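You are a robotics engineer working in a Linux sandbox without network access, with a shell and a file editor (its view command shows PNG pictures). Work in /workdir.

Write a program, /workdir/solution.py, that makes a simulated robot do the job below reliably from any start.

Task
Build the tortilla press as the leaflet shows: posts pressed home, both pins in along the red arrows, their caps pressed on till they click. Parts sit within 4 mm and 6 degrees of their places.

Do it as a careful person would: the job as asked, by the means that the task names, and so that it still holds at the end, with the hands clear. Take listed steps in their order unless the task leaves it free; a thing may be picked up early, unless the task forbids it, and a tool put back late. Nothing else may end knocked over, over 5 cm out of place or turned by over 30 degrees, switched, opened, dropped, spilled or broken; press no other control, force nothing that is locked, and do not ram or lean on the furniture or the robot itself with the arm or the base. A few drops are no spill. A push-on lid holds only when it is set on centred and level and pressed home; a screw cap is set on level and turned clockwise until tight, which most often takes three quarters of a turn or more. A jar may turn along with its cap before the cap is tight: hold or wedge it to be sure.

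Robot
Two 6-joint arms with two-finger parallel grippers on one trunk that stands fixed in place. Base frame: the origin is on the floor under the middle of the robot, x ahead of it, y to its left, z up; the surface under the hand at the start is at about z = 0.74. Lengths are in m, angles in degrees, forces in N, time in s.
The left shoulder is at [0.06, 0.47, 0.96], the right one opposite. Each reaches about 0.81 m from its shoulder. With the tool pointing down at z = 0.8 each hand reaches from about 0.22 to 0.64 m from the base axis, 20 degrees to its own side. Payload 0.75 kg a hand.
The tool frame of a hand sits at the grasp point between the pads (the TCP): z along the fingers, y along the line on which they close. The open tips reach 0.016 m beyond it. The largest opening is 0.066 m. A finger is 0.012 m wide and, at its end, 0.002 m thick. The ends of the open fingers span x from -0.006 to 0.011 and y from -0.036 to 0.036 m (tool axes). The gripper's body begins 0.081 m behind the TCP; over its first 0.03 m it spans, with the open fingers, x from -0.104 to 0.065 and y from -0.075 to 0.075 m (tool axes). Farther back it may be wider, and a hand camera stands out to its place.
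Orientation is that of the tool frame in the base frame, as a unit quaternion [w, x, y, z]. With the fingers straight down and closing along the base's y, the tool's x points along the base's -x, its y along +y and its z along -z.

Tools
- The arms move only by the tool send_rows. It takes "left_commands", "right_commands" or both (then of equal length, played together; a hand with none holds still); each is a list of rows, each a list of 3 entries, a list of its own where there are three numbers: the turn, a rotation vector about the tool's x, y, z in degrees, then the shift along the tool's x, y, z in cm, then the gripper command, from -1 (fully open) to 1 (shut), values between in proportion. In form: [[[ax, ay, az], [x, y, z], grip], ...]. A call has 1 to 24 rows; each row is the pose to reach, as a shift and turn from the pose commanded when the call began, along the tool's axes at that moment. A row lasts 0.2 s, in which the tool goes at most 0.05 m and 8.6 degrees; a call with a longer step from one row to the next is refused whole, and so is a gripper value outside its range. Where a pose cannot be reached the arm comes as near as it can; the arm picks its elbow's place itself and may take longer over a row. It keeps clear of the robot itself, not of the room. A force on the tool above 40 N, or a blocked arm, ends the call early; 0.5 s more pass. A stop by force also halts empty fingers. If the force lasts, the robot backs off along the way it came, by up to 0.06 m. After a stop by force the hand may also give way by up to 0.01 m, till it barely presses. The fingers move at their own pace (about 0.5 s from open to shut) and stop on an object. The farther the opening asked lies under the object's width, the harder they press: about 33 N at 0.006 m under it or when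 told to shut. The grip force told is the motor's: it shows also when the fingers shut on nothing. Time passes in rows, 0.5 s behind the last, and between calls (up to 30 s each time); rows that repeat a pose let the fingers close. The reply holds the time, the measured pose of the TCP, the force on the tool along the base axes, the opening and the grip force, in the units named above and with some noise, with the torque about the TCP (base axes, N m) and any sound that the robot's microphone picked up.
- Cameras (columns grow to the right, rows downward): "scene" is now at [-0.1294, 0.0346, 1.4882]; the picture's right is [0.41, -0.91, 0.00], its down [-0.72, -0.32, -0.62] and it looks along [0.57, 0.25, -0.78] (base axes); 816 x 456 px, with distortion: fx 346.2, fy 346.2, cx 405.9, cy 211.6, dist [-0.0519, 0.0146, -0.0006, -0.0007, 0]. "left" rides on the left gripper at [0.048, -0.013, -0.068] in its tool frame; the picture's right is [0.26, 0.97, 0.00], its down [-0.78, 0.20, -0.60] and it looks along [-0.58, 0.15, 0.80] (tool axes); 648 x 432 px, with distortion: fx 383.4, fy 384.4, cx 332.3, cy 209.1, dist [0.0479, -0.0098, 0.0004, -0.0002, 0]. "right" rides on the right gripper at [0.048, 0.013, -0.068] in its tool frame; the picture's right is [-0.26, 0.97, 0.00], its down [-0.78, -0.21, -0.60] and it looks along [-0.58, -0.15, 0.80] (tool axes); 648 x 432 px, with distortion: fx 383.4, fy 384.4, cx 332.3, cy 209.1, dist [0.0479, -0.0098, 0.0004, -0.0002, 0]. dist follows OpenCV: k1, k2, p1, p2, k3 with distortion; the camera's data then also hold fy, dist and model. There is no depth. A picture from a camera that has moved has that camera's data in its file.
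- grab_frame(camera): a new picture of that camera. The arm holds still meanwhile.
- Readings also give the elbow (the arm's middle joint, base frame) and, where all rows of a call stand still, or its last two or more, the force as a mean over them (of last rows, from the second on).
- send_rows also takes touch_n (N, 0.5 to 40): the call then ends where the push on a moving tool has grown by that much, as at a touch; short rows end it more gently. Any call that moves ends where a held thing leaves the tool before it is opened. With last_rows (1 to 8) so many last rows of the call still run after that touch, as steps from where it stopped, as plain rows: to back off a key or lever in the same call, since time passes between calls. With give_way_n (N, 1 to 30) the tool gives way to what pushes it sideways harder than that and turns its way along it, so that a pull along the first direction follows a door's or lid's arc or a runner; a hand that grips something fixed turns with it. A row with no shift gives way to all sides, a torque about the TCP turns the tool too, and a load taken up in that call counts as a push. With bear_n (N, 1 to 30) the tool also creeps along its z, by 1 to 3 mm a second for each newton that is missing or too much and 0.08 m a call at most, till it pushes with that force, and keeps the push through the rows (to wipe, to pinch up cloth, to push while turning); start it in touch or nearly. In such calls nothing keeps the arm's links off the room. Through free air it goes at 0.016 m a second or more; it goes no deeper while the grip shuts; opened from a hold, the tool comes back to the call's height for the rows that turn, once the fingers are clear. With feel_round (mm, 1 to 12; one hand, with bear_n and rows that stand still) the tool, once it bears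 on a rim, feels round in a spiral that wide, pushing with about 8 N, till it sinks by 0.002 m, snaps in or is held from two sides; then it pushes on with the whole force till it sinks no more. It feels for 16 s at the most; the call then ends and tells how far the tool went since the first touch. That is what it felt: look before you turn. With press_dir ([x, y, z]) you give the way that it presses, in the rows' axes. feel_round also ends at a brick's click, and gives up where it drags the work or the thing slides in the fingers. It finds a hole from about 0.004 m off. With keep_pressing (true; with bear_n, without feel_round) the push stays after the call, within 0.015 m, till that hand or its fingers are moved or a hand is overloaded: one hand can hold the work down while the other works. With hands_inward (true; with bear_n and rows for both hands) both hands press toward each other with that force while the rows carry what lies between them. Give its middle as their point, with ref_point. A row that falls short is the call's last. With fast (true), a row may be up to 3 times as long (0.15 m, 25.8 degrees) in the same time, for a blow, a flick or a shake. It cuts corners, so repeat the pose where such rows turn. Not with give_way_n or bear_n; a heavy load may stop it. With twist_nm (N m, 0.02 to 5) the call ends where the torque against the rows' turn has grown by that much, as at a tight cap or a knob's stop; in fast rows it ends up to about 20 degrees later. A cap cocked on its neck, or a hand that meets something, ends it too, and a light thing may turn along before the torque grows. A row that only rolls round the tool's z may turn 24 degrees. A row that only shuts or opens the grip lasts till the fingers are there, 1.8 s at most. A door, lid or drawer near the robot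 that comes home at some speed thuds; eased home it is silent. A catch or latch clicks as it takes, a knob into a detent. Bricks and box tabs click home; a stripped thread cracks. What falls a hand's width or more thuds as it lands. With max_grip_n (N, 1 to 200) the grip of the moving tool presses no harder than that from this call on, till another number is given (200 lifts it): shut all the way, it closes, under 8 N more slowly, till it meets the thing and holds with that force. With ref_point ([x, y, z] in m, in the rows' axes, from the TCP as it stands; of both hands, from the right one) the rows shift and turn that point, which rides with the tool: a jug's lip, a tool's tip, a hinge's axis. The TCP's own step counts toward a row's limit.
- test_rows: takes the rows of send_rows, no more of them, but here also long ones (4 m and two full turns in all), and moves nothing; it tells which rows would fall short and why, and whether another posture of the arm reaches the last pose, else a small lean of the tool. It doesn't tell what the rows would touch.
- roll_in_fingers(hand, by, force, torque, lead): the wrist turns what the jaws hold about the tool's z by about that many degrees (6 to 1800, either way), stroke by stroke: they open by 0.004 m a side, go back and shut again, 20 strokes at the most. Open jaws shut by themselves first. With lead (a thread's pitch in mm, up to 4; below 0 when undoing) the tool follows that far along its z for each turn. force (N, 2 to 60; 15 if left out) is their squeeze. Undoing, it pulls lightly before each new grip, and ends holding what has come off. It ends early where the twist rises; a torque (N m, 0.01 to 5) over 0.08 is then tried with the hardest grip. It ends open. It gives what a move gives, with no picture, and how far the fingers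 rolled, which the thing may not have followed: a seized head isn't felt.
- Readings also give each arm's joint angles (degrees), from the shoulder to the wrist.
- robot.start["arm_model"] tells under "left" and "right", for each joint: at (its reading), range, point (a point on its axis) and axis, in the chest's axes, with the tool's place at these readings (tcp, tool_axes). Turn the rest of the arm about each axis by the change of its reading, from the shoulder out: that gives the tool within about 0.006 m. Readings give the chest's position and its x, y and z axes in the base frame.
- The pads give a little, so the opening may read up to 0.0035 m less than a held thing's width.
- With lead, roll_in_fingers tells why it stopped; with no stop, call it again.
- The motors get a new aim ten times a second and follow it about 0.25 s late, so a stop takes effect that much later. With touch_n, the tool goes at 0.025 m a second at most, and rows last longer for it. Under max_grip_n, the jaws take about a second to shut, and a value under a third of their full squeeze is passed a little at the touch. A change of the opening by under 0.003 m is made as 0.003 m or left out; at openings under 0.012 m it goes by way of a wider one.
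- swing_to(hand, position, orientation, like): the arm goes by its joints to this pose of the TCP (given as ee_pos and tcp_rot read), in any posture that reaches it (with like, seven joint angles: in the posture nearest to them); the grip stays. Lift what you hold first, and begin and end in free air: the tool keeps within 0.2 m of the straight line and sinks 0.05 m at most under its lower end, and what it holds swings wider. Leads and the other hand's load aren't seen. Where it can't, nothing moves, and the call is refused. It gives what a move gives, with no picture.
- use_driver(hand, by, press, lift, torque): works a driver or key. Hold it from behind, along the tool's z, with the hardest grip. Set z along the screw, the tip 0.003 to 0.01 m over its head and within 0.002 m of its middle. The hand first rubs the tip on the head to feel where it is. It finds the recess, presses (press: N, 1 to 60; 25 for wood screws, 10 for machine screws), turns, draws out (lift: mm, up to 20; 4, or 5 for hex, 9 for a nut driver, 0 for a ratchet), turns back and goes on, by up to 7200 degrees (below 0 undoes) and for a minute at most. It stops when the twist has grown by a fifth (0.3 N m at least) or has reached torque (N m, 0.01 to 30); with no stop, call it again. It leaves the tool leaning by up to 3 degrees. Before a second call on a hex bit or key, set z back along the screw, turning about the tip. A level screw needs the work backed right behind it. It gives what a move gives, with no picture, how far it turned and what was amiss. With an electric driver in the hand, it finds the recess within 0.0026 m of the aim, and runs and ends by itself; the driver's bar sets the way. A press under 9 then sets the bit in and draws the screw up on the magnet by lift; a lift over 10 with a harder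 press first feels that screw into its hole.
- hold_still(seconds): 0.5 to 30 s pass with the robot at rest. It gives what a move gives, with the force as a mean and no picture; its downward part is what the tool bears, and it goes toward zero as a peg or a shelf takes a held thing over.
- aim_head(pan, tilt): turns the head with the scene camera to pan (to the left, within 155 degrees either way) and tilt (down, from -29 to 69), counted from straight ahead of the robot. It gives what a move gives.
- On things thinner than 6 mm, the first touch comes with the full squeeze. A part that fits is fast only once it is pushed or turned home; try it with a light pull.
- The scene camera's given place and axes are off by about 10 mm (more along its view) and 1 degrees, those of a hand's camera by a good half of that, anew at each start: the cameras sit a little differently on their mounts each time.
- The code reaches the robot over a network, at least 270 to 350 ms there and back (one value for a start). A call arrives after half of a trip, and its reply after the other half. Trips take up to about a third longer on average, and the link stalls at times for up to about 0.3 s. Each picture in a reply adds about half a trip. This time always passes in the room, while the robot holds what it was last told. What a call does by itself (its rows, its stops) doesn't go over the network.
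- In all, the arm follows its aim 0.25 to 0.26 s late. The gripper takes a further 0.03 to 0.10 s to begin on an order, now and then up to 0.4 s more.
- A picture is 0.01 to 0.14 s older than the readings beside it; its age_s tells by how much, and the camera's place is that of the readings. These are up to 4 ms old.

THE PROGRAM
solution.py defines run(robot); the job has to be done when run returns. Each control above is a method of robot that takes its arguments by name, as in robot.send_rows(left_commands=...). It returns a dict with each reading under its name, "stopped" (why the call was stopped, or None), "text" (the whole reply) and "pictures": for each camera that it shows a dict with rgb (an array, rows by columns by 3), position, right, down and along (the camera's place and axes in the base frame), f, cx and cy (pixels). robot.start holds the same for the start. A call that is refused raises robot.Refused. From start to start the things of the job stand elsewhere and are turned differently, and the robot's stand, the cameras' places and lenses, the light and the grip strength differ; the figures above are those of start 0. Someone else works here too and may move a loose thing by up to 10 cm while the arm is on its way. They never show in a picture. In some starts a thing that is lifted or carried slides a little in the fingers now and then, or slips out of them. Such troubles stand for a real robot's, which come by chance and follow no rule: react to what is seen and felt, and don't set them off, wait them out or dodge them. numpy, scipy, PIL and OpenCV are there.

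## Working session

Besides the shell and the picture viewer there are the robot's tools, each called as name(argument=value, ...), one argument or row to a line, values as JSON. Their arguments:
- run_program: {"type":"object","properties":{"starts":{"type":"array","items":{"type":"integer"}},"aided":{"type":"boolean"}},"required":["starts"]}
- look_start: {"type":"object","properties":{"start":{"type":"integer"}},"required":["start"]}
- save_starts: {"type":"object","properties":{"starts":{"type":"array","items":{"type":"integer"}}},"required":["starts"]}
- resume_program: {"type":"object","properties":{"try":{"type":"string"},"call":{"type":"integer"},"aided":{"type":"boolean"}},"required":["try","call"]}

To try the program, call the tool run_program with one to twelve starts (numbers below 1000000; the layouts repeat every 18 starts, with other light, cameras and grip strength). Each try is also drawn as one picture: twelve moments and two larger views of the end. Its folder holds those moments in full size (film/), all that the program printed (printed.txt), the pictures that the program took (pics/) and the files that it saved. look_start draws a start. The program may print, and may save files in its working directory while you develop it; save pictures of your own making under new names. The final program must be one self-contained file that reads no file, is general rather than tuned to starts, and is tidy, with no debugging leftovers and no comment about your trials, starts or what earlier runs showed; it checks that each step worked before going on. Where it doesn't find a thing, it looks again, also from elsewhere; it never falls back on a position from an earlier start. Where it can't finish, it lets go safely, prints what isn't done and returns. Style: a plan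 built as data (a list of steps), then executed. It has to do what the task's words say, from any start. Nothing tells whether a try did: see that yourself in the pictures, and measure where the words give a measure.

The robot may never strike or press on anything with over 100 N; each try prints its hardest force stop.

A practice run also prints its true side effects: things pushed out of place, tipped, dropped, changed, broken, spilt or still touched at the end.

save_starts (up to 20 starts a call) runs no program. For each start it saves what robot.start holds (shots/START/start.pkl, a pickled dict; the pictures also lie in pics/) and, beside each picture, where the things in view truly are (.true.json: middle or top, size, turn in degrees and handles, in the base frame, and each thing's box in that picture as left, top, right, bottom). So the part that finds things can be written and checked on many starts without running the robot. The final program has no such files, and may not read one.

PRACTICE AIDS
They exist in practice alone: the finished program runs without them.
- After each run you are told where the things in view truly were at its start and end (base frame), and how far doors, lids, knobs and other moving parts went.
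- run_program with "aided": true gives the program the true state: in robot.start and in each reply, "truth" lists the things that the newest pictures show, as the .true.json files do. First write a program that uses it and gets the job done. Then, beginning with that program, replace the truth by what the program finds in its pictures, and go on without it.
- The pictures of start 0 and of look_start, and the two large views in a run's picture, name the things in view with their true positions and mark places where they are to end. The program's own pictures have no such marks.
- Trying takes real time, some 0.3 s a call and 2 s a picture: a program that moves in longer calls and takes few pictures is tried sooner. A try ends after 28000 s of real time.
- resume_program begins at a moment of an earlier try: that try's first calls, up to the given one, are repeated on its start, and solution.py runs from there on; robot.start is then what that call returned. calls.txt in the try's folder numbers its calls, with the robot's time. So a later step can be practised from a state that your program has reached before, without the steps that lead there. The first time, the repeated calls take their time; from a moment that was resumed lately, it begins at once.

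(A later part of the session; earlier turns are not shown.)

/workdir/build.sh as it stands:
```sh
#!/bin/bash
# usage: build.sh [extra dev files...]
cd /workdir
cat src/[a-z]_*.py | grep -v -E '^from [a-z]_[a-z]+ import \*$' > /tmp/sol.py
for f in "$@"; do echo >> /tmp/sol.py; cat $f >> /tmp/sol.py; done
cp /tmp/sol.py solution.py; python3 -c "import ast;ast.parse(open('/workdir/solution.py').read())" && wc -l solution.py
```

```bash
cd /workdir; cat src/j_handle.py
```

```text
from i_plan import *

# ---------------------------------------------------------------- handling parts

SET_DOWN_COST, PASS_COST = 3.0, 3.5
AJAR = 0.03
BASE_SPOT, BASE_LEEWAY = np.array([0.385, -0.005]), np.array([0.02, 0.026])
WALL_GRASPS = pinches((0, 0, DECK - 0.005), 'x', np.arange(160, 201, 10), 0.007, 0.033)


def nearer_side(point):
    return min(SIDES, key=lambda side: norm(point - shoulder(side)))


def dragged(T, grip, shifts, steps=6):
    """Poses of the base while a point on it is drawn by each of the shifts, and the rest trails along."""
    path = [np.tile(T, (len(shifts), 1, 1))]
    for _ in range(steps):
        point = move(path[-1], grip)
        spin = np.cross(point - path[-1][:, :3, 3], shifts / steps)[:, 2] / (grip[:2] @ grip[:2] + 0.0095)
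        path.append(pose(None, point + shifts / steps) @ Rz(np.degrees(spin)) @ pose(None, -point) @ path[-1])


class Handler(Planner):
    """Picks parts up, sets them down, passes them from hand to hand and slides them on the table."""

    def __init__(self, robot):
        super().__init__(robot)
        self.fitted = {}

    def confirm(self, side, name):
        """Makes sure with the hand's camera that a part is about where it is thought to be."""
        world, kind, picture = self.world, KIT[name], self.snap(side)
        before, parent = world.at(name), world.parent[name]
        parent_seen = parent in FLAT and self.spot(picture, parent)
        seen = self.spot(picture, name)
        if parent is None and (seen is False or seen and kind not in ROUND_PARTS and picture.fits[name].share < 0.7):
            if self.find(picture, name, True):
                seen = True
                world.reframe(name, inv(world.at(name)) @ likest(kind, world.at(name), before))
        if seen is False and not (name in world.slack and parent_seen):
            self.lose_sight(name)
            raise Trouble(f'the {kind} is not where it was')
        distance, degrees = gap(before, world.at(name))
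        if distance > 0.015 or degrees > 12:
            raise Trouble(f'the {kind} lies otherwise than expected')

    def lose_sight(self, name):
        """A loose part that isn't where it was thought to be has to be searched for anew."""
        if name not in ('base', *self.fitted.values()) and self.world.parent[name] not in SIDES:
            self.world.forget(name)

    def close_on(self, side, name, grasp, posture):
        """Goes by way of a posture to a grasp on a thing and shuts the fingers on it."""
        world, G, width = self.world, grasp.poses[0], grasp.widths[0]
        self.set_grip(side, width + OPEN_BY)
        self.go(side, posture)
        self.confirm(side, name)
        self.line(side, world.at(name) @ G @ shift(z=-0.022))
        self.confirm(side, name)
        T = world.at(name) @ G
        self.line(side, T, 0.04, free=False)
        self.settle(side, T, PAD, within=0.0012, tries=2, free=False)
        self.set_grip(side, 0)
        most = 0.0002 if KIT[name] in ROUND_PARTS and width else 0.005 if name == 'base' else 0.002
        if not -0.004 < self.arms[side].opening - width < most:
            self.back_off(side, width + OPEN_BY)
            self.lose_sight(name)
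            raise Trouble(f'the fingers did not close squarely on the {KIT[name]}')

    def hold(self, side, name, grasp):
        """From now on the part rides with the hand, squared up between the pads."""
        T, G, arm = self.world.at(name, side), grasp.poses[0], self.arms[side]
        point = move(T @ G, PAD)
        T = pose(None, point * (1, 0, 1)) @ aligned(T[:3, :3] @ G[:3, 1], Y) @ pose(None, -point) @ T
        self.world.put(name, T, in_fingers(T, 1.5, 2.5) + spread(0.3, 0.3), side, KIT[name])
        arm.width, arm.weight = arm.opening, WEIGHT.get(KIT[name], 0.0)

    def back_off(self, side, opening):
        self.set_grip(side, opening)
        self.line(side, self.world.at(side) @ shift(z=-0.03), 0.04, free=False)
        self.line(side, shift(z=0.02) @ self.world.at(side), free=False)

    def let_go(self, side, onto=None):
        """Opens the hand on what it holds and draws back."""
        world, arm, name = self.world, self.arms[side], self.world.held(side)
        self.relax(side)
        world.attach(name, onto)
        world.loosen(name, level(world.at(name), 1, 0.7, 0.7, 0.7, world.shape(name).middle))
        arm.weight = 0.0
        self.back_off(side, arm.opening + LET_GO_BY)

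    def pick(self, side, name, grasp, frame, posture):
        self.park(OTHER[side])
        self.world.reframe(name, inv(self.world.at(name)) @ frame)
        self.close_on(side, name, grasp, posture)
        self.hold(side, name, grasp)
        self.line(side, shift(z=0.045) @ self.world.at(side), free=False)
        self.look(side, name)

    def set_down(self, side, name, spot, posture):
        world = self.world
        self.park(OTHER[side])
        self.go(side, posture)
        self.look(side, name)
        T = spot @ inv(world.local[name])
        self.line(side, shift(z=0.006) @ T)
        self.line(side, shift(z=-0.001) @ T, 0.02, free=False, force=(self.arms[side].weight + 1.5) * Z)
        spot = pose(None, (world.at(name) - spot)[:3, 3] * (1, 1, 0)) @ spot
        self.let_go(side)
        world.put(name, spot, level(spot, 2, 3, 0.3, 0.3), None, KIT[name])
        self.confirm(side, name)

    def pass_over(self, giver, name, giver_posture, frame, grasp, posture):
        world, taker = self.world, OTHER[giver]
        self.park(taker)
        self.go(giver, giver_posture)
        self.line(giver, tool_at(giver, giver_posture))
        self.look(giver, name)
        world.reframe(name, frame)
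        self.close_on(taker, name, grasp, posture)
        self.hold(taker, name, grasp)
        self.arms[giver].weight = 0.0
        self.set_grip(giver, self.arms[giver].opening + LET_GO_BY)
        self.line(giver, world.at(giver) @ shift(z=-0.05), 0.04)
        self.look(taker, name)

    def transfers(self, name, starts, ends):
        """The cheapest way to change a grasp: cost, the hand and the grasp to begin with, and what to do once it is held."""
        kind, options = KIT[name], [(np.inf, None, None, None)]
        if kind != 'pin':
            cost, *how = self.by_table(name, starts, ends)
            if how:
                side, g, spot, posture = how
                options.append((cost + SET_DOWN_COST, side, g, lambda side=side: self.set_down(side, name, spot, posture)))
        for side, (held, costs) in starts.items():
            if kind != 'plate' and OTHER[side] in ends:
                cost, *way = self.by_air(name, side, held, costs, ends[OTHER[side]])
                if way:
                    options.append((cost + PASS_COST, side, way[0], lambda side=side, way=way: self.pass_over(side, name, *way[1:])))
        return min(options, key=lambda option: option[0])

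    def change_grasp(self, side, name, held, g, how):
        self.world.reframe(name, inv(held.poses[g] @ self.world.local[name]))
        how()

    def pick_for(self, names, ends):
        """Picks up one of the named parts, so that it gets most easily to one of the wanted grasps."""
        grasps = GRASPS[KIT[names[0]]]
        free = [side for side in SIDES if not self.world.held(side)]
        picks = {(name, side): self.picks(side, name, grasps) for name in names for side in free}
        options = [((choice.costs + ends[side]).min(), name, side, (choice.costs + ends[side]).argmin())
                   for (name, side), choice in picks.items() if side in ends]
        ease = {name: min(picks[name, side].costs.min() for side in free) for name in names}
        name = min(names, key=ease.get)
        if min(options, default=[np.inf])[0] > 5.5:
            if ease[name] > 4.5 and self.draw_in(name):
                return
            cost, side, g, _ = self.transfers(name, {side: (grasps, picks[name, side].costs) for side in free}, ends)
            options.append((cost, name, side, g))
            options += [(picks[name, side].costs.min() + 30, name, side, picks[name, side].costs.argmin()) for side in free]
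        cost, name, side, g = min(options, key=lambda option: option[0])
        if np.isfinite(cost):
            self.pick(side, name, grasps.only(g), picks[name, side].frames[g], picks[name, side].postures[g])
        elif not self.make_room(name):
            raise Trouble(f'there is no way to pick up the {KIT[name]}')

    def bring(self, names, place, sides):
        """Gets one of the named parts into one of the hands, held so that it can be set in its place."""
        world, grasps = self.world, GRASPS[place.kind]
        ends = {side: self.placings(side, names[0], grasps, place).costs for side in sides}
        if not any(np.isfinite(costs).any() for costs in ends.values()):
            raise Trouble(f'the place for the {place.kind} is out of reach')
        for rounds in range(9):
            name = next((name for name in names if world.parent[name] in SIDES), None)
            if not name:
                self.pick_for(names, ends)
                continue
            side, held = world.parent[name], self.holding(world.parent[name])
            choice = self.placings(side, name, held.only(0), place)
            direct = choice.costs[0] if side in sides else np.inf
            if direct > 6 + rounds:
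                starts = {side: (held, held.costs)}
                cost, _, g, how = self.transfers(name, starts, ends)
                if not np.isfinite(min(cost, direct)):
                    cost, _, g, how = self.transfers(name, starts, {s: 3 * self.rng.random(len(grasps.costs)) for s in SIDES})
                if cost < direct - rounds:
                    self.change_grasp(side, name, held, g, how)
                    continue
            if np.isfinite(direct):
                return side, name, choice.postures[0]
        raise Trouble(f'there is no way to get a good hold of the {place.kind}')

    def fingertip_places(self, side, name):
        """Tool poses with the shut pads on top of a lying part, the easiest first, and their costs."""
        T, shape = self.world.at(name), self.world.shape(name)
        size = np.ptp(shape.points, axis=0)
        along, near, azimuth, tilt = grid([0, -0.3, 0.3], [0, 0.009], np.arange(0, 360, 15), [-20, 0, 20, 35, 44, 50])
        points = move(T, shape.middle + along[:, None] * size * (size == size.max()))
        points += near[:, None] * unit(shoulder(side) - points) * (KIT[name] not in ROUND_PARTS)
        points[:, 2] = move(T, shape.points)[:, 2].max() + 0.005 * np.sin(np.radians(abs(tilt)))
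        # Only the pads have grip: the hand leans so that they touch, and not the bare side of the fingers.
        touches = pose(None, points) @ Rz(azimuth) @ Ry(180 - tilt) @ Rz(180) @ shift(-PAD[0], 0, -TIP)
        extra = 3 * abs(along) + 200 * near + self.rng.random(len(tilt))
        costs = self.rate(side, np.stack([shift(z=0.04) @ touches, touches]), [[AJAR], [0]], self.around(name), extra, len(tilt))[0]
        best = np.argsort(costs)[:min(30, np.isfinite(costs).sum())]
        return touches[best], extra[best]

    def useful_shifts(self, side, name):
        """Shifts by which a part can slide on the table, and how hard it would then be to pick up."""
        T, shape = self.world.at(name), self.world.shape(name)
        middle, obstacles = move(T, shape.middle), self.around(name)
        heading, length = grid(np.arange(0, 360, 15), [0.04, 0.08, 0.13])
        shifts = move(Rz(heading), X) * length[:, None]
        room = np.array([clearance([(pose(None, share * shifts) @ T, shape)], obstacles, False) for share in np.linspace(0, 1, 9)])
        inside = self.inside_edge(middle + shifts)
        fine = (room[1:] > np.minimum(room[0] - 0.002, 0.006)).all(0) & (inside > min(self.inside_edge(middle) - 0.001, 0.025))
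        costs = 25 * np.clip(norm((middle + shifts - shoulder(side))[:, :2], axis=1) - 0.5, 0, None) + 8 * length
        costs += 80 * np.clip(0.03 - room[-1], 0, None) + 40 * np.clip(0.04 - inside, 0, None)
        picks = [min(self.picks(side, name, GRASPS[KIT[name]], pose(None, 0.85 * v) @ T).costs.min(), 6) for v in shifts[fine]]
        return shifts[fine], costs[fine] + picks

    def draw_in(self, name):
        """Slides a part that lies too far off or too close to others, with a fingertip on its top."""
        world, shape, T = self.world, self.world.shape(name), self.world.at(name)
        options = []
        for side in [side for side in SIDES if not world.held(side) and world.parent[name] is None]:
            touches, awkward = self.fingertip_places(side, name)
            shifts, costs = self.useful_shifts(side, name) if len(touches) else ((), ())
            if len(shifts):
                t, s = grid(range(len(touches)), range(len(shifts)))
                stops = np.stack([shift(z=0.04) @ touches[t]] + [pose(None, share * shifts[s]) @ touches[t] for share in (0, 0.5, 1)])
                costs, postures = self.rate(side, stops, [[AJAR], [0], [0], [0]], self.around(name), awkward[t] + costs[s])
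                i = costs.argmin()
                options.append((costs[i], side, touches[t[i]], shifts[s[i]], postures[i]))
        cost, *how = min(options, key=lambda option: option[0], default=[np.inf])
        if not np.isfinite(cost):
            return False
        side, touch, way, posture = how
        self.park(OTHER[side])
        self.set_grip(side, AJAR)
        self.go(side, posture)
        self.confirm(side, name)
        self.set_grip(side, 0)
        touch = pose(None, move(world.at(name), shape.middle) - move(T, shape.middle)) @ touch
        self.line(side, shift(z=0.005) @ touch)
        self.settle(side, shift(z=0.005) @ touch, within=0.0015, tries=2)
        self.line(side, touch, free=False, force=8 * Z)
        self.line(side, pose(None, way) @ touch, 0.04, free=False, force=8 * Z - 4 * unit(way))
        self.line(side, shift(z=0.05) @ world.at(side), free=False)
        self.set_grip(side, AJAR)
        T = pose(None, 0.85 * way) @ world.at(name)
        world.put(name, T, level(T, 12, 10, 0.3, 0.3, shape.middle), None, KIT[name])
        picture = self.snap(side)
        if not (self.spot(picture, name) and picture.fits[name].share > 0.75 or self.find(picture, name, True)):
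            self.lose_sight(name)
            raise Trouble(f'the {KIT[name]} did not come along')
        return True

    # -- bringing the base to where both hands reach all round it

    def off_centre(self, T):
        return T[..., :2, 3] - (max(BASE_SPOT[0], self.table[0, 0] + 0.118), BASE_SPOT[1])

    def base_cost(self, T):
        return np.sum((self.off_centre(T) / BASE_LEEWAY) ** 2, -1) + (T[..., 0, 0] * SOCKET_Y / BASE_LEEWAY[1]) ** 2

    def loose_parts(self):
        return [name for name in self.world.kind if name not in (*FLAT, 'plate') and self.world.parent[name] is None]

    def base_grips(self):
        """Ways to hold the base: by the wall between two empty sockets, or by a post that stands in it."""
        world, grips = self.world, []
        for y in (-SOCKET_Y, SOCKET_Y):
            posts = [name for name in world.riders('base') if 'post' in name and world.local[name][1, 3] * y > 0]
            grips += [(name, world.local[name], GRASPS[KIT[name]]) for name in posts] or [('base', shift(y=y), WALL_GRASPS)]
        return [(name, T[:3, 3], grasps._replace(poses=T @ grasps.poses)) for name, T, grasps in grips]

    def best_slide(self, rating, ignore=()):
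        """The slide of the base that is rated best: its cost, its path, the hand, the grasp and the first posture."""
        world, shape = self.world, SHAPES['base']
        T, obstacles = world.at('base'), self.bodies(['base', *world.riders('base'), *ignore, *SIDES])
        posts = [(world.at(name), world.shape(name)) for name in self.loose_parts() if 'post' in name and name not in ignore]
        shifts = np.c_[tuple(grid(np.arange(-0.18, 0.1, 0.015), np.arange(-0.12, 0.121, 0.015), [0]))]
        options, now = [], rating(T[None])[0]
        for name, point, grasps in self.base_grips():
            paths = dragged(T, point, shifts)
            costs = rating(paths[-1]) + 10 * norm(shifts, axis=1)
            some = np.flatnonzero((costs < now - 0.8) & (paths[-1, :, 0, 3] > min(T[0, 3], self.table[0, 0] + 0.11)))
            for bodies, wanted in [(obstacles, 0.012)] + [([post], 0.032) for post in posts]:
                if len(some):
                    room = np.array([clearance([(path[some], shape)], bodies, False) for path in paths])
                    some = some[(room[1:] > np.minimum(room[0] - 0.001, wanted)).all(0)]
            options += [(costs[i], paths[:, i], name, grasps) for i in some[np.argsort(costs[some])][:40:4]]
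        for cost, path, name, grasps in sorted(options, key=lambda option: option[0]):
            def stops(at):
                end = path[-1] @ inv(T) @ at
                return np.concatenate([pick_stops(at)[:3], [end, end @ shift(z=-0.03)]])

            around = self.bodies([name, *ignore, *SIDES])
            choices = {side: self.choose(side, T[None], grasps, stops, [OPEN_BY] * 5, around) for side in SIDES if not world.held(side)}
            side = min(choices, key=lambda side: choices[side].costs.min())
            g = choices[side].costs.argmin()
            if choices[side].costs[g] < 6:
                return cost, path, side, grasps.only(g), choices[side].postures[g]
        return (now,)

    def set_aside(self, name, keep_off):
        grasps = GRASPS[KIT[name]]
        anyhow = {side: grasps.costs for side in SIDES}
        if self.world.parent[name] not in SIDES:
            self.pick_for([name], anyhow)
        side = self.world.parent[name]
        if side in SIDES:
            held = self.holding(side)
            _, *how = self.by_table(name, {side: (held, held.costs)}, anyhow, keep_off)
            if not how:
                raise Trouble(f'there is no room to set the {KIT[name]} aside')
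            self.change_grasp(side, name, held, how[1], lambda: self.set_down(side, name, *how[2:]))

    def stand_aside(self, side):
        """Takes a hand out of the way; what it holds stays as level as it is."""
        if self.world.held(side):
            ahead = self.world.joints(side) * (0, 1, 1, 1, 1, 1)
            self.go(side, joints_near(side, pose(tool_at(side, ahead)[:3, :3], (0.45, -SIDES[side] * 0.37, 0.9)), ahead))
        self.park(side)

    def slide_base(self, path, side, grasp, posture):
        world = self.world
        self.stand_aside(OTHER[side])
        self.close_on(side, 'base', grasp, posture)
        G = world.at(side, 'base')
        drag = -7 * unit((path[-1] @ G - path[0] @ G)[:3, 3])
        self.line(side, path[-1] @ G, 0.04, free=False, force=drag, via=path[1:-1] @ G)
        self.relax(side)
        T = world.at(side) @ inv(G)
        T = shift(T[0, 3], T[1, 3], TABLE) @ Rz(np.degrees(np.arctan2(T[1, 0], T[0, 0])))
        world.put('base', T, level(T, 3, 3, 0.3, 0.1, G[:3, 3]), None, 'base')
        self.back_off(side, grasp.widths[0] + LET_GO_BY)
        self.look(side, 'base')
        self.take_stock()

    def centre_base(self, bearable=2.5):
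        world = self.world
        for _ in range(6):
            if self.base_cost(world.at('base')) < bearable:
                return
            self.find_missing()
            cost, *slide = self.best_slide(self.base_cost)
            loose = self.loose_parts() * (not any(map(world.held, SIDES)))
            free_cost, *free_slide = self.best_slide(self.base_cost, loose)
            if free_cost < cost - 2.5:
                swept = [(T, SHAPES['base']) for T in free_slide[0]]
                self.set_aside(min(loose, key=lambda name: clearance([(world.at(name)[None], world.shape(name))], swept, False)), swept)
            elif slide:
                self.slide_base(*slide)
            else:
                return

    def lift_and_centre(self, name, place):
        """Where no hand can take a part straight to its place, one lifts it out of the way while the other centres the base."""
        world, grasps, base = self.world, GRASPS[place.kind], self.world.at('base')
        if world.parent[name] in SIDES or self.base_cost(base) < 1:
            return
        if min((self.picks(side, name, grasps).costs + self.placings(side, name, grasps, place).costs).min() for side in SIDES) > 6:
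            world.local['base'] = shift(*(-0.6 * self.off_centre(base))) @ base
            ends = {side: self.placings(side, name, grasps, place).costs for side in SIDES}
            world.local['base'] = base
            self.pick_for([name], ends)
            self.centre_base(1)

    def make_room(self, name):
        """Slides the base away from a part that can't be got at beside it. Gives whether it did."""
        part = [(self.world.at(name), self.world.shape(name))]
        _, *slide = self.best_slide(lambda T: -200 * clearance([(T, SHAPES['base'])], part, False))
        if slide:
            self.slide_base(*slide)
        return bool(slide)
```

```bash
cd /workdir; cat dev/x_press.py; cat dev/resume.py; cat dev/devrt.py; cat dev/forcetips.py
```

```text
def both_feel(b):
    r = b.robot.last
    return ' | '.join(f"{feel(b, s)}" for s in SIDES) + f" t={r.get('time')} {r.get('heard')}"
_press = Builder.press
def ram(self, work, force, back, fast):
    here = {side: self.tool_for(name, place, self.standing(name, place)[0]) for side, name, place in work}
    for k, (side, name, place) in enumerate(work):
        if back[k]: self.line(side, pose(None, -back[k] * self.way(place)) @ here[side], free=False)
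    say('BACK', both_feel(self))
    rows = {}; ends = {}
    for side, name, place in work:
        arm = self.arms[side]
        aim = ends[side] = self.aim_for(side, self.reading_for(side, here[side], self.world.q[side]), np.zeros(6), -force * self.way(place))
        q = np.vstack([np.linspace(arm.aim, aim, 2 if fast else 3)[1:], [aim] * 2])
        rows[side + '_commands'] = [[np.degrees(v[3:]).tolist(), (100 * v[:3]).tolist(), arm.grip] for v in twist_of(inv(tool_at(side, arm.aim)) @ tool_at(side, q))]
    r = self.call('send_rows', **rows, **({'fast': True} if fast else {}))
    for s in SIDES:
        self.arms[s].aim = ends[s]
        if r['stopped']: self.lose_aim(s)
    say('RAM', force, back, fast, both_feel(self))
    self.relax(*SIDES)
def press(self, *work):
    if len(work) < 2: return _press(self, *work)
    say('START', both_feel(self))
    for force in (8, 14, 20, 26, 32):
        self.push({side: (self.tool_for(name, place, self.standing(name, place)[0]), -force * self.way(place)) for side, name, place in work})
        if 'snap' in self.heard: break
    self.relax(*SIDES)
    for args in ((32, (0.004, 0), False), (32, (0.007, 0), False), (32, (0.004, 0), True), (32, (0.007, 0), True), (32, (0.007, 0.007), True)):
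        if 'snap' not in self.heard: ram(self, work, *args); self.snap('scene')
    raise SystemExit
Builder.press = press
# usage: resume.py run_dir index [stop]  -> builds solution.py to resume there
import sys,glob,pickle,zlib,base64,os
d,i=sys.argv[1],int(sys.argv[2]);d=glob.glob(f'/workdir/runs/{d}*')[0]
f=sorted(glob.glob(f'{d}/state{i:02d}_*.pkl'))[0];st=pickle.load(open(f,'rb'))
blob=base64.b64encode(zlib.compress(pickle.dumps(dict(state=st,start=pickle.load(open(d+'/start.pkl','rb')))))).decode()
open('/tmp/resume_part.py','w').write(f'RESUME = "{blob}"\n'+(f'STOP_AT = {sys.argv[3]}\n' if len(sys.argv)>3 else ''))
os.system('/workdir/build.sh dev/devrt.py /tmp/resume_part.py');print(os.path.basename(d),'call',st[1],len(blob))
# development runtime: logging, overlays, truth
import pickle, sys, traceback, os, functools, time as _time
np.set_printoptions(suppress=True, linewidth=200, precision=4)
LOG = open('log.txt', 'w'); DEPTH = [0]; REC = [None]; T0 = _time.process_time()
def say(*a):
    r = REC[0]
    _print(f'#{r.n if r else 0:<4}' + ' ' * DEPTH[0], *a, file=LOG); LOG.flush()
_print = print
def print(*a):
    _print(f'#{REC[0].n}', *a); say('PRINT', *a); e = sys.exc_info()[1]
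    if e is not None and not isinstance(e, Trouble): say(traceback.format_exc()); _print('BUG', traceback.format_exc()[-400:])
class Rec:
    def __init__(s, robot):
        s.r = robot; s.log = []; s.start = robot.start; s.Refused = robot.Refused; s.last = robot.start; s.n = 0; s.truth = robot.start.get('truth'); s.b = None
        s.log.append(('start', {}, s.strip(robot.start))); REC[0] = s
    def strip(s, r):
        d = {k: v for k, v in r.items() if k != 'pictures'}
        d['pictures'] = {c: {k: v for k, v in p.items() if k != 'rgb'} for c, p in r.get('pictures', {}).items()}
        return d
    def __getattr__(s, n):
        def f(**k):
            s.n += 1
            try: r = getattr(s.r, n)(**k)
            except s.Refused as e:
                s.log.append((n, k, str(e))); say('REFUSED', n, e); raise
            s.log.append((n, k, s.strip(r)))
            if 'left_ee_pos' in r: s.last = r
            if n == 'grab_frame': s.truth = r.get('truth')
            if r.get('stopped'): say('STOPPED', r['stopped'])
            for l in r.get('text', '').split('\n'):
                if l and not l.startswith(('time', 'left_', 'right_', 'chest', 'head pan', 'left joints', 'right joints', 'stopped', 'stops so far')) and n != 'grab_frame': say('TEXT', l[:200])
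            return r
        return f
    def save(s): pickle.dump(s.log, open('log.pkl', 'wb'))
def overlay(p, n):
    im = cv2.convertScaleAbs(p.rgb[:, :, ::-1], alpha=1.3)
    for f in p.fits.values():
        if not hasattr(f, 'edges'): continue
        for uv, g in zip(f.edges.uv, f.good):
            x, y = np.rint(uv).astype(int)
            if 0 <= x < im.shape[1] and 0 <= y < im.shape[0]: im[y:y + 2, x:x + 2] = (0, 255, 0) if g > .4 else (255, 0, 255)
    if p.size[0] < 700: im = cv2.rotate(im, cv2.ROTATE_180)
    cv2.putText(im, f'{n} {p.camera[:5]}', (3, 14), 0, .5, (0, 255, 255), 1)
    cv2.imwrite(f'v{n:04d}.jpg', im, [cv2.IMWRITE_JPEG_QUALITY, 85])
def mm(T): return (twist_of(T) * [1e3, 1e3, 1e3, 57.3, 57.3, 57.3]).round(1)
def kind_of(n):
    return next((k for k in ('base', 'plate', 'lever', 'rest', 'short post', 'tall post', 'pin', 'cap') if k in n), None)
MID = {'base': (0, 0, .017), 'plate': (0, .021, .021), 'lever': (0, .1275, .011), 'short post': (0, 0, .014), 'tall post': (0, 0, .025), 'pin': (.040, 0, 0), 'cap': (.01, 0, 0), 'rest': (0, 0, .008)}
def truth_err(b, name):
    t = b.robot.truth; w = b.world
    if not t or name not in w.kind: return ''
    c = move(w.at(name), MID[KIT[name]]); cs = [np.array(x['centre']) for x in t if kind_of(x['name']) == KIT[name]]
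    if not cs: return ''
    return 'err ' + str(((c - min(cs, key=lambda x: norm(x - c))) * 1e3).round(1))
_spot = Looker.spot
def spot(self, picture, name, stays=False):
    before = self.world.at(name, picture.camera)
    r = _spot(self, picture, name, stays); f = picture.fits[name]
    if r is not None:
        say(f'{picture.camera[:5]} {name}: {r} seen {f.seen:.0f} sh {f.share:.2f} su {getattr(f, "surprise", 0):.0f}', mm(inv(before) @ f.T), truth_err(self, name))
        overlay(picture, self.robot.n)
    else: say(f'{picture.camera[:5]} {name}: unseen')
    return r
Looker.spot = spot
_find = Looker.find
def find(self, picture, name, thorough=False):
    r = _find(self, picture, name, thorough)
    say('find', picture.camera[:5], name, thorough, r, *((f'sh {picture.fits[name].share:.2f}', mm(self.world.at(name)), truth_err(self, name)) if r else ())); overlay(picture, self.robot.n); return r
Looker.find = find
def brief(x):
    if isinstance(x, Place): return x.kind + str((x.goal[:3, 3] * 1e3).round())
    if isinstance(x, Grasps): return 'G' + str(mm(x.poses[0]).round()) if len(x.poses) == 1 else 'G*'
    if isinstance(x, np.ndarray): return str(mm(x).round()) if x.shape == (4, 4) else str(x.round(3 if abs(x).max(initial=0) < 3 else 0)) if x.size < 8 else '[..]'
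    if isinstance(x, (float, np.floating)): return f'{x:.4g}'
    if isinstance(x, (list, tuple)): return '(' + ' '.join(map(brief, x)) + ')'
    if isinstance(x, dict): return '{' + ' '.join(map(str, x)) + '}'
    if callable(x) or isinstance(x, Shape): return '.'
    return str(x)
def trace(cls, name, after=None, before=True):
    if not hasattr(cls, name): return
    f = getattr(cls, name)
    @functools.wraps(f)
    def g(self, *a, **k):
        if before: say('>', name, *[brief(x)[:90] for x in a], *[f'{n}={brief(v)[:40]}' for n, v in k.items()])
        DEPTH[0] += before; t = _time.process_time()
        try: r = f(self, *a, **k)
        finally: DEPTH[0] -= before
        if after: say('<', name, after(self, r, *a), f'cpu {_time.process_time() - t:.1f}' if _time.process_time() - t > 1 else '')
        return r
    setattr(cls, name, g)
def feel(b, side):
    r = b.robot.last
    return f"{side} p {(b.world.at(side)[:3, 3] * 1e3).round(1)} F {r.get(side + '_ft_force')} op {b.arms[side].opening}"
def stand(b, name, place):
    o, a, d = b.standing(name, place); T = b.world.at(name, 'base')
    return f'out {o * 1e3:.1f} aside {a * 1e3:.1f} deg {d:.1f} {mm(inv(nearest_goal(place, T)) @ T)}'
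for n in 'survey take_stock seek confirm close_on back_off let_go pick set_down pass_over pick_for bring draw_in set_aside centre_base slide_base stand_aside lift_and_centre make_room push_home line_up offer enter regrip begin finish recover steady check_press empty_hand'.split(): trace(Builder, n)
for n in 'transfers by_table by_air best_slide'.split(): trace(Builder, n, lambda s, r, *a: brief(r[0]), False)
trace(Builder, 'take_view', lambda s, r, *a: r, False)
trace(Builder, 'route', lambda s, r, *a: f'{a[0]} {len(r)} {r[-1].round()}', False)
trace(Builder, 'settle', lambda s, r, *a: f'{r * 1e3:.2f}', False)
trace(Builder, 'hold', lambda s, r, side, name, g: f'{feel(s, side)} off {mm(s.world.local[name] @ g.poses[0])}', False)
trace(Builder, 'inspect', lambda s, r, c, name, place: stand(s, name, place), False)
trace(Builder, 'advance', lambda s, r, side, name, place, *a: f'{brief(a[:2])} met {r:.1f} {stand(s, name, place)} {feel(s, side)}', False)
trace(Builder, 'push', lambda s, r, loads: ' | '.join(f'{brief(l[1])} {feel(s, side)}' for side, l in loads.items()), False)
trace(Builder, 'picks', lambda s, r, side, name, *a: f'{side} {name} {r.costs.min():.1f} n {np.isfinite(r.costs).sum()}', False)
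trace(Builder, 'placings', lambda s, r, side, name, *a: f'{side} {name} {r.costs.min():.1f} n {np.isfinite(r.costs).sum()}', False)
def keep(b, index):
    d = dict(b.__dict__); d.pop('robot')
    d['fixtures'] = [(T, s.__dict__) for T, s in d['fixtures']]; d['world'] = d['world'].__dict__; d['arms'] = {s: a.__dict__ for s, a in d['arms'].items()}
    pickle.dump((index, b.robot.n, d), open(f'state{index:02d}_{b.robot.n}.pkl', 'wb'))
def restore(robot, blob):
    index, robot.n, d = blob['state']; robot.start = blob['start']; b = Builder.__new__(Builder)
    def make(cls, dd): o = cls(); o.__dict__.update(dd); return o
    d['fixtures'] = [(T, make(Shape, s)) for T, s in d['fixtures']]; d['world'] = make(World, d['world']); d['arms'] = {s: make(Arm, a) for s, a in d['arms'].items()}
    b.__dict__.update(d); b.robot = robot
    return b, index
_carry = carry_out
def carry_out(builder, label, *a):
    if label not in [s[0] for s in PLAN]: return _carry(builder, label, *a)
    index = [s[0] for s in PLAN].index(label); keep(builder, index); REC[0].b = builder
    say(f'======== {index} {label}  t={builder.robot.last.get("time")} cpu={_time.process_time() - T0:.0f}')
    if index >= STOP_AT: raise SystemExit
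    return _carry(builder, label, *a)
STOP_AT = 99; RESUME = None
_run = run
def run(robot):
    robot = Rec(robot)
    try:
        if RESUME:
            import base64, zlib
            b, index = restore(robot, pickle.loads(zlib.decompress(base64.b64decode(RESUME))))
            pickle.dump(dict(robot.start), open('start.pkl', 'wb'))
            build(b, PLAN[index:])
        else:
            pickle.dump(dict(robot.start), open('start.pkl', 'wb')); _run(robot)
    except SystemExit: pass
    except Exception: say(traceback.format_exc()); _print(traceback.format_exc()[-500:])
    finally: robot.save(); say('END', robot.last.get('time'), f'cpu={_time.process_time() - T0:.0f}')
_carry2 = carry_out
LABEL = [None]
def carry_out(builder, label, *a):
    LABEL[0] = label
    return _carry2(builder, label, *a)
_press = Builder.press
def press(self, *work):
    global FORCES
    keep_forces = FORCES
    if self.attempt == 0 and LABEL[0] in ('second short post', 'first tall post', 'plate cap', 'lever cap'):
        FORCES = (3,); say('FORCED weak press')
    try: return _press(self, *work)
    finally: FORCES = keep_forces
Builder.press = press
```

```bash
cd /workdir; cat runs/013_start76*/printed.txt | head -30; cat dev/lg; W=170 dev/lg 013_start76 419 700 'unseen|route|picks|settle|take_view| seen ' | head -90
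```

```text
#170 second short post: the short post is 1.0 mm short of its place and 0.4 mm aside
#235 first tall post: the tall post is 1.0 mm short of its place and 0.1 mm aside
#467 plate cap: the cap did not click
#506 plate cap: the cap did not click
#536 plate cap: the fingers did not close squarely on the pin
#570 plate cap: the cap did not click
#610 plate cap: the cap did not click
#624 plate cap: the cap is not where it was
#645 plate cap: the place for the cap is out of reach
#645 Not done: plate cap, lever, lever pin, lever cap, look the press over
#!/bin/bash
# usage: lg run from to [grep -v pattern]
d=$(ls -d /workdir/runs/$1* | head -1)
awk -F'[# ]' -v a=$2 -v b=$3 '$2>=a && $2<=b' $d/log.txt | grep -v -E "${4:-scene .*(True|unseen)|unseen|< route|< picks|> confirm|> back_off|take_view True|^#[0-9]+ +(left|right) +(base|short post|tall post|plate|lever)[ 12]*: True.* su [0-9] }" | sed -E 's/ +/ /g; s/\[ /[/g; s/ \]/]/g' | cut -c1-${W:-170}
#419 < inspect out 0.8 aside 0.3 deg 0.1 [-0.8 -0.3 -0.3 -0. -0.1 0.] 
#419 ======== 8 plate cap t=771.0 cpu=89
#419 > begin cap[41. 112. 65.] (right)
#419 > take_stock
#422 > centre_base 9
#422 > offer (cap 1 cap 2) cap[41. 112. 65.] (right)
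#422 > bring (cap 1 cap 2) cap[41. 112. 65.] (right)
#422 < placings right cap 1 0.6 n 13 
#422 > pick_for (cap 1 cap 2) {right}
#422 > pick right cap 2 G[16. -0. 13. -166. -0. 69.] [292. -406. 757. 0. 0. -85.] [-25. 15. 138. -136. -62. 26.]
#422 > close_on right cap 2 G[16. -0. 13. -166. -0. 69.] [-25. 15. 138. -136. -62. 26.]
#424 > confirm right cap 2
#426 > confirm right cap 2
#429 < hold right p [293.9 -421.9 769.7] F [1.6, -0.6, 0.3] op 0.021 off [-0.1 -0. 0.4 -0. 0.1 -0.] 
#431 < placings right cap 2 0.7 n 1 
#436 < inspect out 31.4 aside 40.1 deg 0.7 [31.4 4. 39.9 -0. 0.7 -0.1] 
#440 < inspect out 21.1 aside 0.8 deg 0.9 [21.1 -0.8 -0.1 -0. 0.9 0.] 
#441 > line_up right cap 2 cap[41. 112. 65.] 0.019 (left right)
#443 < inspect out 21.1 aside 1.2 deg 0.9 [21.1 -1.2 0.2 -0. 0.9 0.1] 
#448 > regrip pin 2 pin[-39. 112. 65.] (left) False
#448 > close_on left pin 2 G[-17. 0. 7. 0. 105. 0.] [28. 47. 89. 106. 55. -137.]
#451 > confirm left pin 2
#453 > confirm left pin 2
#456 < hold left p [495.9 22.6 811.8] F [-0.7, -0.6, -0.8] op 0.0206 off [-0.3 -0. 0.5 -0. 0.1 -0.] 
#457 < advance (0 2) met 5.9 out 0.7 aside 0.5 deg 0.1 [-0.7 -0.3 -0.3 0. 0. -0.] left p [496. 22.5 811.8] F [-0.5, 5.9, 0.5] op 0.0206 
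#457 > enter right cap 2 cap[41. 112. 65.] (right left)
#457 > line_up right cap 2 cap[41. 112. 65.] 0.0175 (right left) [0. 0. 0.]
#459 < inspect out 18.9 aside 1.6 deg 0.5 [18.9 -0.3 1.5 0. 0.5 -0.2] 
#462 < advance (0.005 0.5) met -0.0 out 4.3 aside 0.4 deg 0.2 [4.3 0. -0.4 0. 0.1 -0.1] right p [508.6 -95.2 818.4] F [-1.5, 0.0, -2.3] op 0.021 
#464 < inspect out 3.9 aside 0.6 deg 0.1 [3.9 -0.6 -0.1 -0. -0.1 -0.] 
#465 < advance (0.002) met 3.0 out 3.2 aside 0.2 deg 0.1 [3.2 -0. -0.2 0. -0.1 -0.1] right p [508.4 -94.1 818.6] F [-2.4, -3.3, -2.0] op 0.021 
#465 FORCED weak press
#466 < push [0.321 -2.983 -0.006] right p [508.4 -93.7 819.1] F [-2.5, -2.6, -2.7] op 0.021 | [-0.321 2.983 0.006] left p [496. 22. 812.3] F [-1.4, 4.8, 0.2] op 0.0206 
#467 < push [0. 0. 0.] right p [508.6 -93.2 819.5] F [-1.8, -0.7, -2.1] op 0.021 | [0. 0. 0.] left p [496.1 22.1 812.5] F [0.7, 0.6, 0.3] op 0.0206 
#467 PRINT plate cap: the cap did not click
#467 > recover
#467 > let_go left base
#468 < push [0. 0. 0.] left p [496.1 22.1 812.5] F [-0.6, 0.1, 0.3] op 0.0206 
#468 > back_off left 0.0306
#471 > let_go right base
#472 < push [0. 0. 0.] right p [508.7 -93.3 819.8] F [-0.5, 0.9, -2.0] op 0.021 
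#472 > back_off right 0.031
#475 > begin cap[41. 112. 65.] (right)
#475 > take_stock
#478 > regrip cap 2 cap[41. 112. 65.] (right) 1
#478 > close_on right cap 2 G[36. 0. -9. 0. -75. 0.] [15. 50. 82. 85. 73. -132.]
#480 > confirm right cap 2
#482 > confirm right cap 2
#485 < hold right p [510.2 -113.9 812.2] F [2.8, 1.0, -1.9] op 0.0 off [-0.8 -0. -0. -0. -0. -0.] 
#487 > regrip pin 2 pin[-39. 112. 65.] (left) True
#487 > close_on left pin 2 G[-30. 0. 9. 0. 105. 0.] [27. 46. 91. 104. 57. -137.]
#491 > confirm left pin 2
#493 > confirm left pin 2
#496 < hold left p [494.4 35.2 812.8] F [-0.6, -0.3, -0.2] op 0.0 off [-0.2 -0. -0.1 -0. 0.1 -0.] 
#497 < advance (0 2) met 2.7 out 0.6 aside 0.6 deg 0.3 [-0.6 0.1 -0.4 -0. 0. -0.3] left p [494.9 35. 813.] F [1.9, 2.9, -2.6] op 0.0 
#497 > enter right cap 2 cap[41. 112. 65.] (right left)
#498 < advance (0.002) met 0.0 out 1.6 aside 1.1 deg 0.2 [1.6 1. 0.5 -0. -0.1 -0.2] right p [509.7 -113.3 811.9] F [-1.0, -0.2, -2.0] op 0.0 
#499 < push [1. -8. -0.] right p [509.3 -112.3 812.4] F [2.5, -7.0, -0.9] op 0.0 | [-1. 8. 0.] left p [494.8 35.1 813.1] F [1.3, 7.8, -1.8] op 0.0 
#500 < push [2. -14. -0.] right p [509.4 -111.5 812.8] F [1.2, -15.8, 1.3] op 0.0 | [-2. 14. 0.] left p [494.9 35. 813.1] F [-0.8, 16.0, -0.9] op 0.0 
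#501 < push [2. -20. -0.] right p [509.5 -111.3 813.5] F [-0.1, -24.2, 1.1] op 0.0 | [-2. 20. 0.] left p [494.9 35.1 813.] F [1.1, 22.2, -1.3] op 0.0 
#502 < push [3. -26. -0.] right p [509.8 -111.2 813.9] F [-3.0, -26.6, 0.0] op 0.0 | [-3. 26. 0.] left p [494.8 35.1 813.1] F [-0.5, 28.5, -2.8] op 0.0 
#503 < push [3. -32. -0.] right p [510.1 -110.7 814.2] F [1.3, -27.9, -1.9] op 0.0 | [-3. 32. 0.] left p [494.8 35.2 813.3] F [-2.1, 31.2, -1.8] op 0.0 
#504 STOPPED stopped in row 6 (right hand): the arm was blocked (hand on something outside); the commanded pose is now the measured one
#504 < push [4. -38. -0.] right p [510.7 -112.1 814.2] F [-0.5, -2.1, 0.5] op 0.0 | [-4. 38. 0.] left p [495.9 35.7 814.] F [-0.7, 1.4, -0.3] op 0.0 
#505 STOPPED stopped in row 6 (right hand): the arm was blocked (hand on something outside); the commanded pose is now the measured one
#505 < push [5. -44. -0.] right p [510.5 -112.1 814.] F [-0.6, -1.0, 0.5] op 0.0 | [-5. 44. 0.] left p [495.6 35.5 814.2] F [-0.9, 0.9, -0.4] op 0.0 
#506 < push [0. 0. 0.] right p [510.7 -112.2 814.1] F [-1.7, -0.2, 0.9] op 0.0 | [0. 0. 0.] left p [495.6 35.9 814.1] F [1.6, -0.9, -0.3] op 0.0 
#506 PRINT plate cap: the cap did not click
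#506 > recover
#506 > let_go left base
#507 < push [0. 0. 0.] left p [495.4 35.9 814.] F [2.4, -1.0, 0.4] op 0.0 
#507 > back_off left 0.01
#510 > let_go right base
#511 < push [0. 0. 0.] right p [510.8 -112. 814.4] F [-1.2, -0.9, 0.0] op 0.0 
#511 > back_off right 0.01
#514 > begin cap[41. 112. 65.] (right)
#514 > take_stock
#517 > regrip cap 2 cap[41. 112. 65.] (right) 0
#517 > close_on right cap 2 G[22. 0. 7. -0. -135. -0.] [24. 40. 78. 53. 56. 78.]
#519 > confirm right cap 2
#521 > confirm right cap 2
#524 < hold right p [509.2 -97.5 810.9] F [2.5, 1.3, 0.0] op 0.0206 off [-0. 0. -0.6 0. -0.3 -0.] 
#526 > regrip pin 2 pin[-39. 112. 65.] (left) False
#526 > close_on left pin 2 G[-17. 0. 7. 0. 105. 0.] [28. 47. 89. 105. 56. -138.]
#528 > confirm left pin 2
#530 > confirm left pin 2
#533 > back_off left 0.038
#536 PRINT plate cap: the fingers did not close squarely on the pin
#536 > recover
#536 > let_go right base
```

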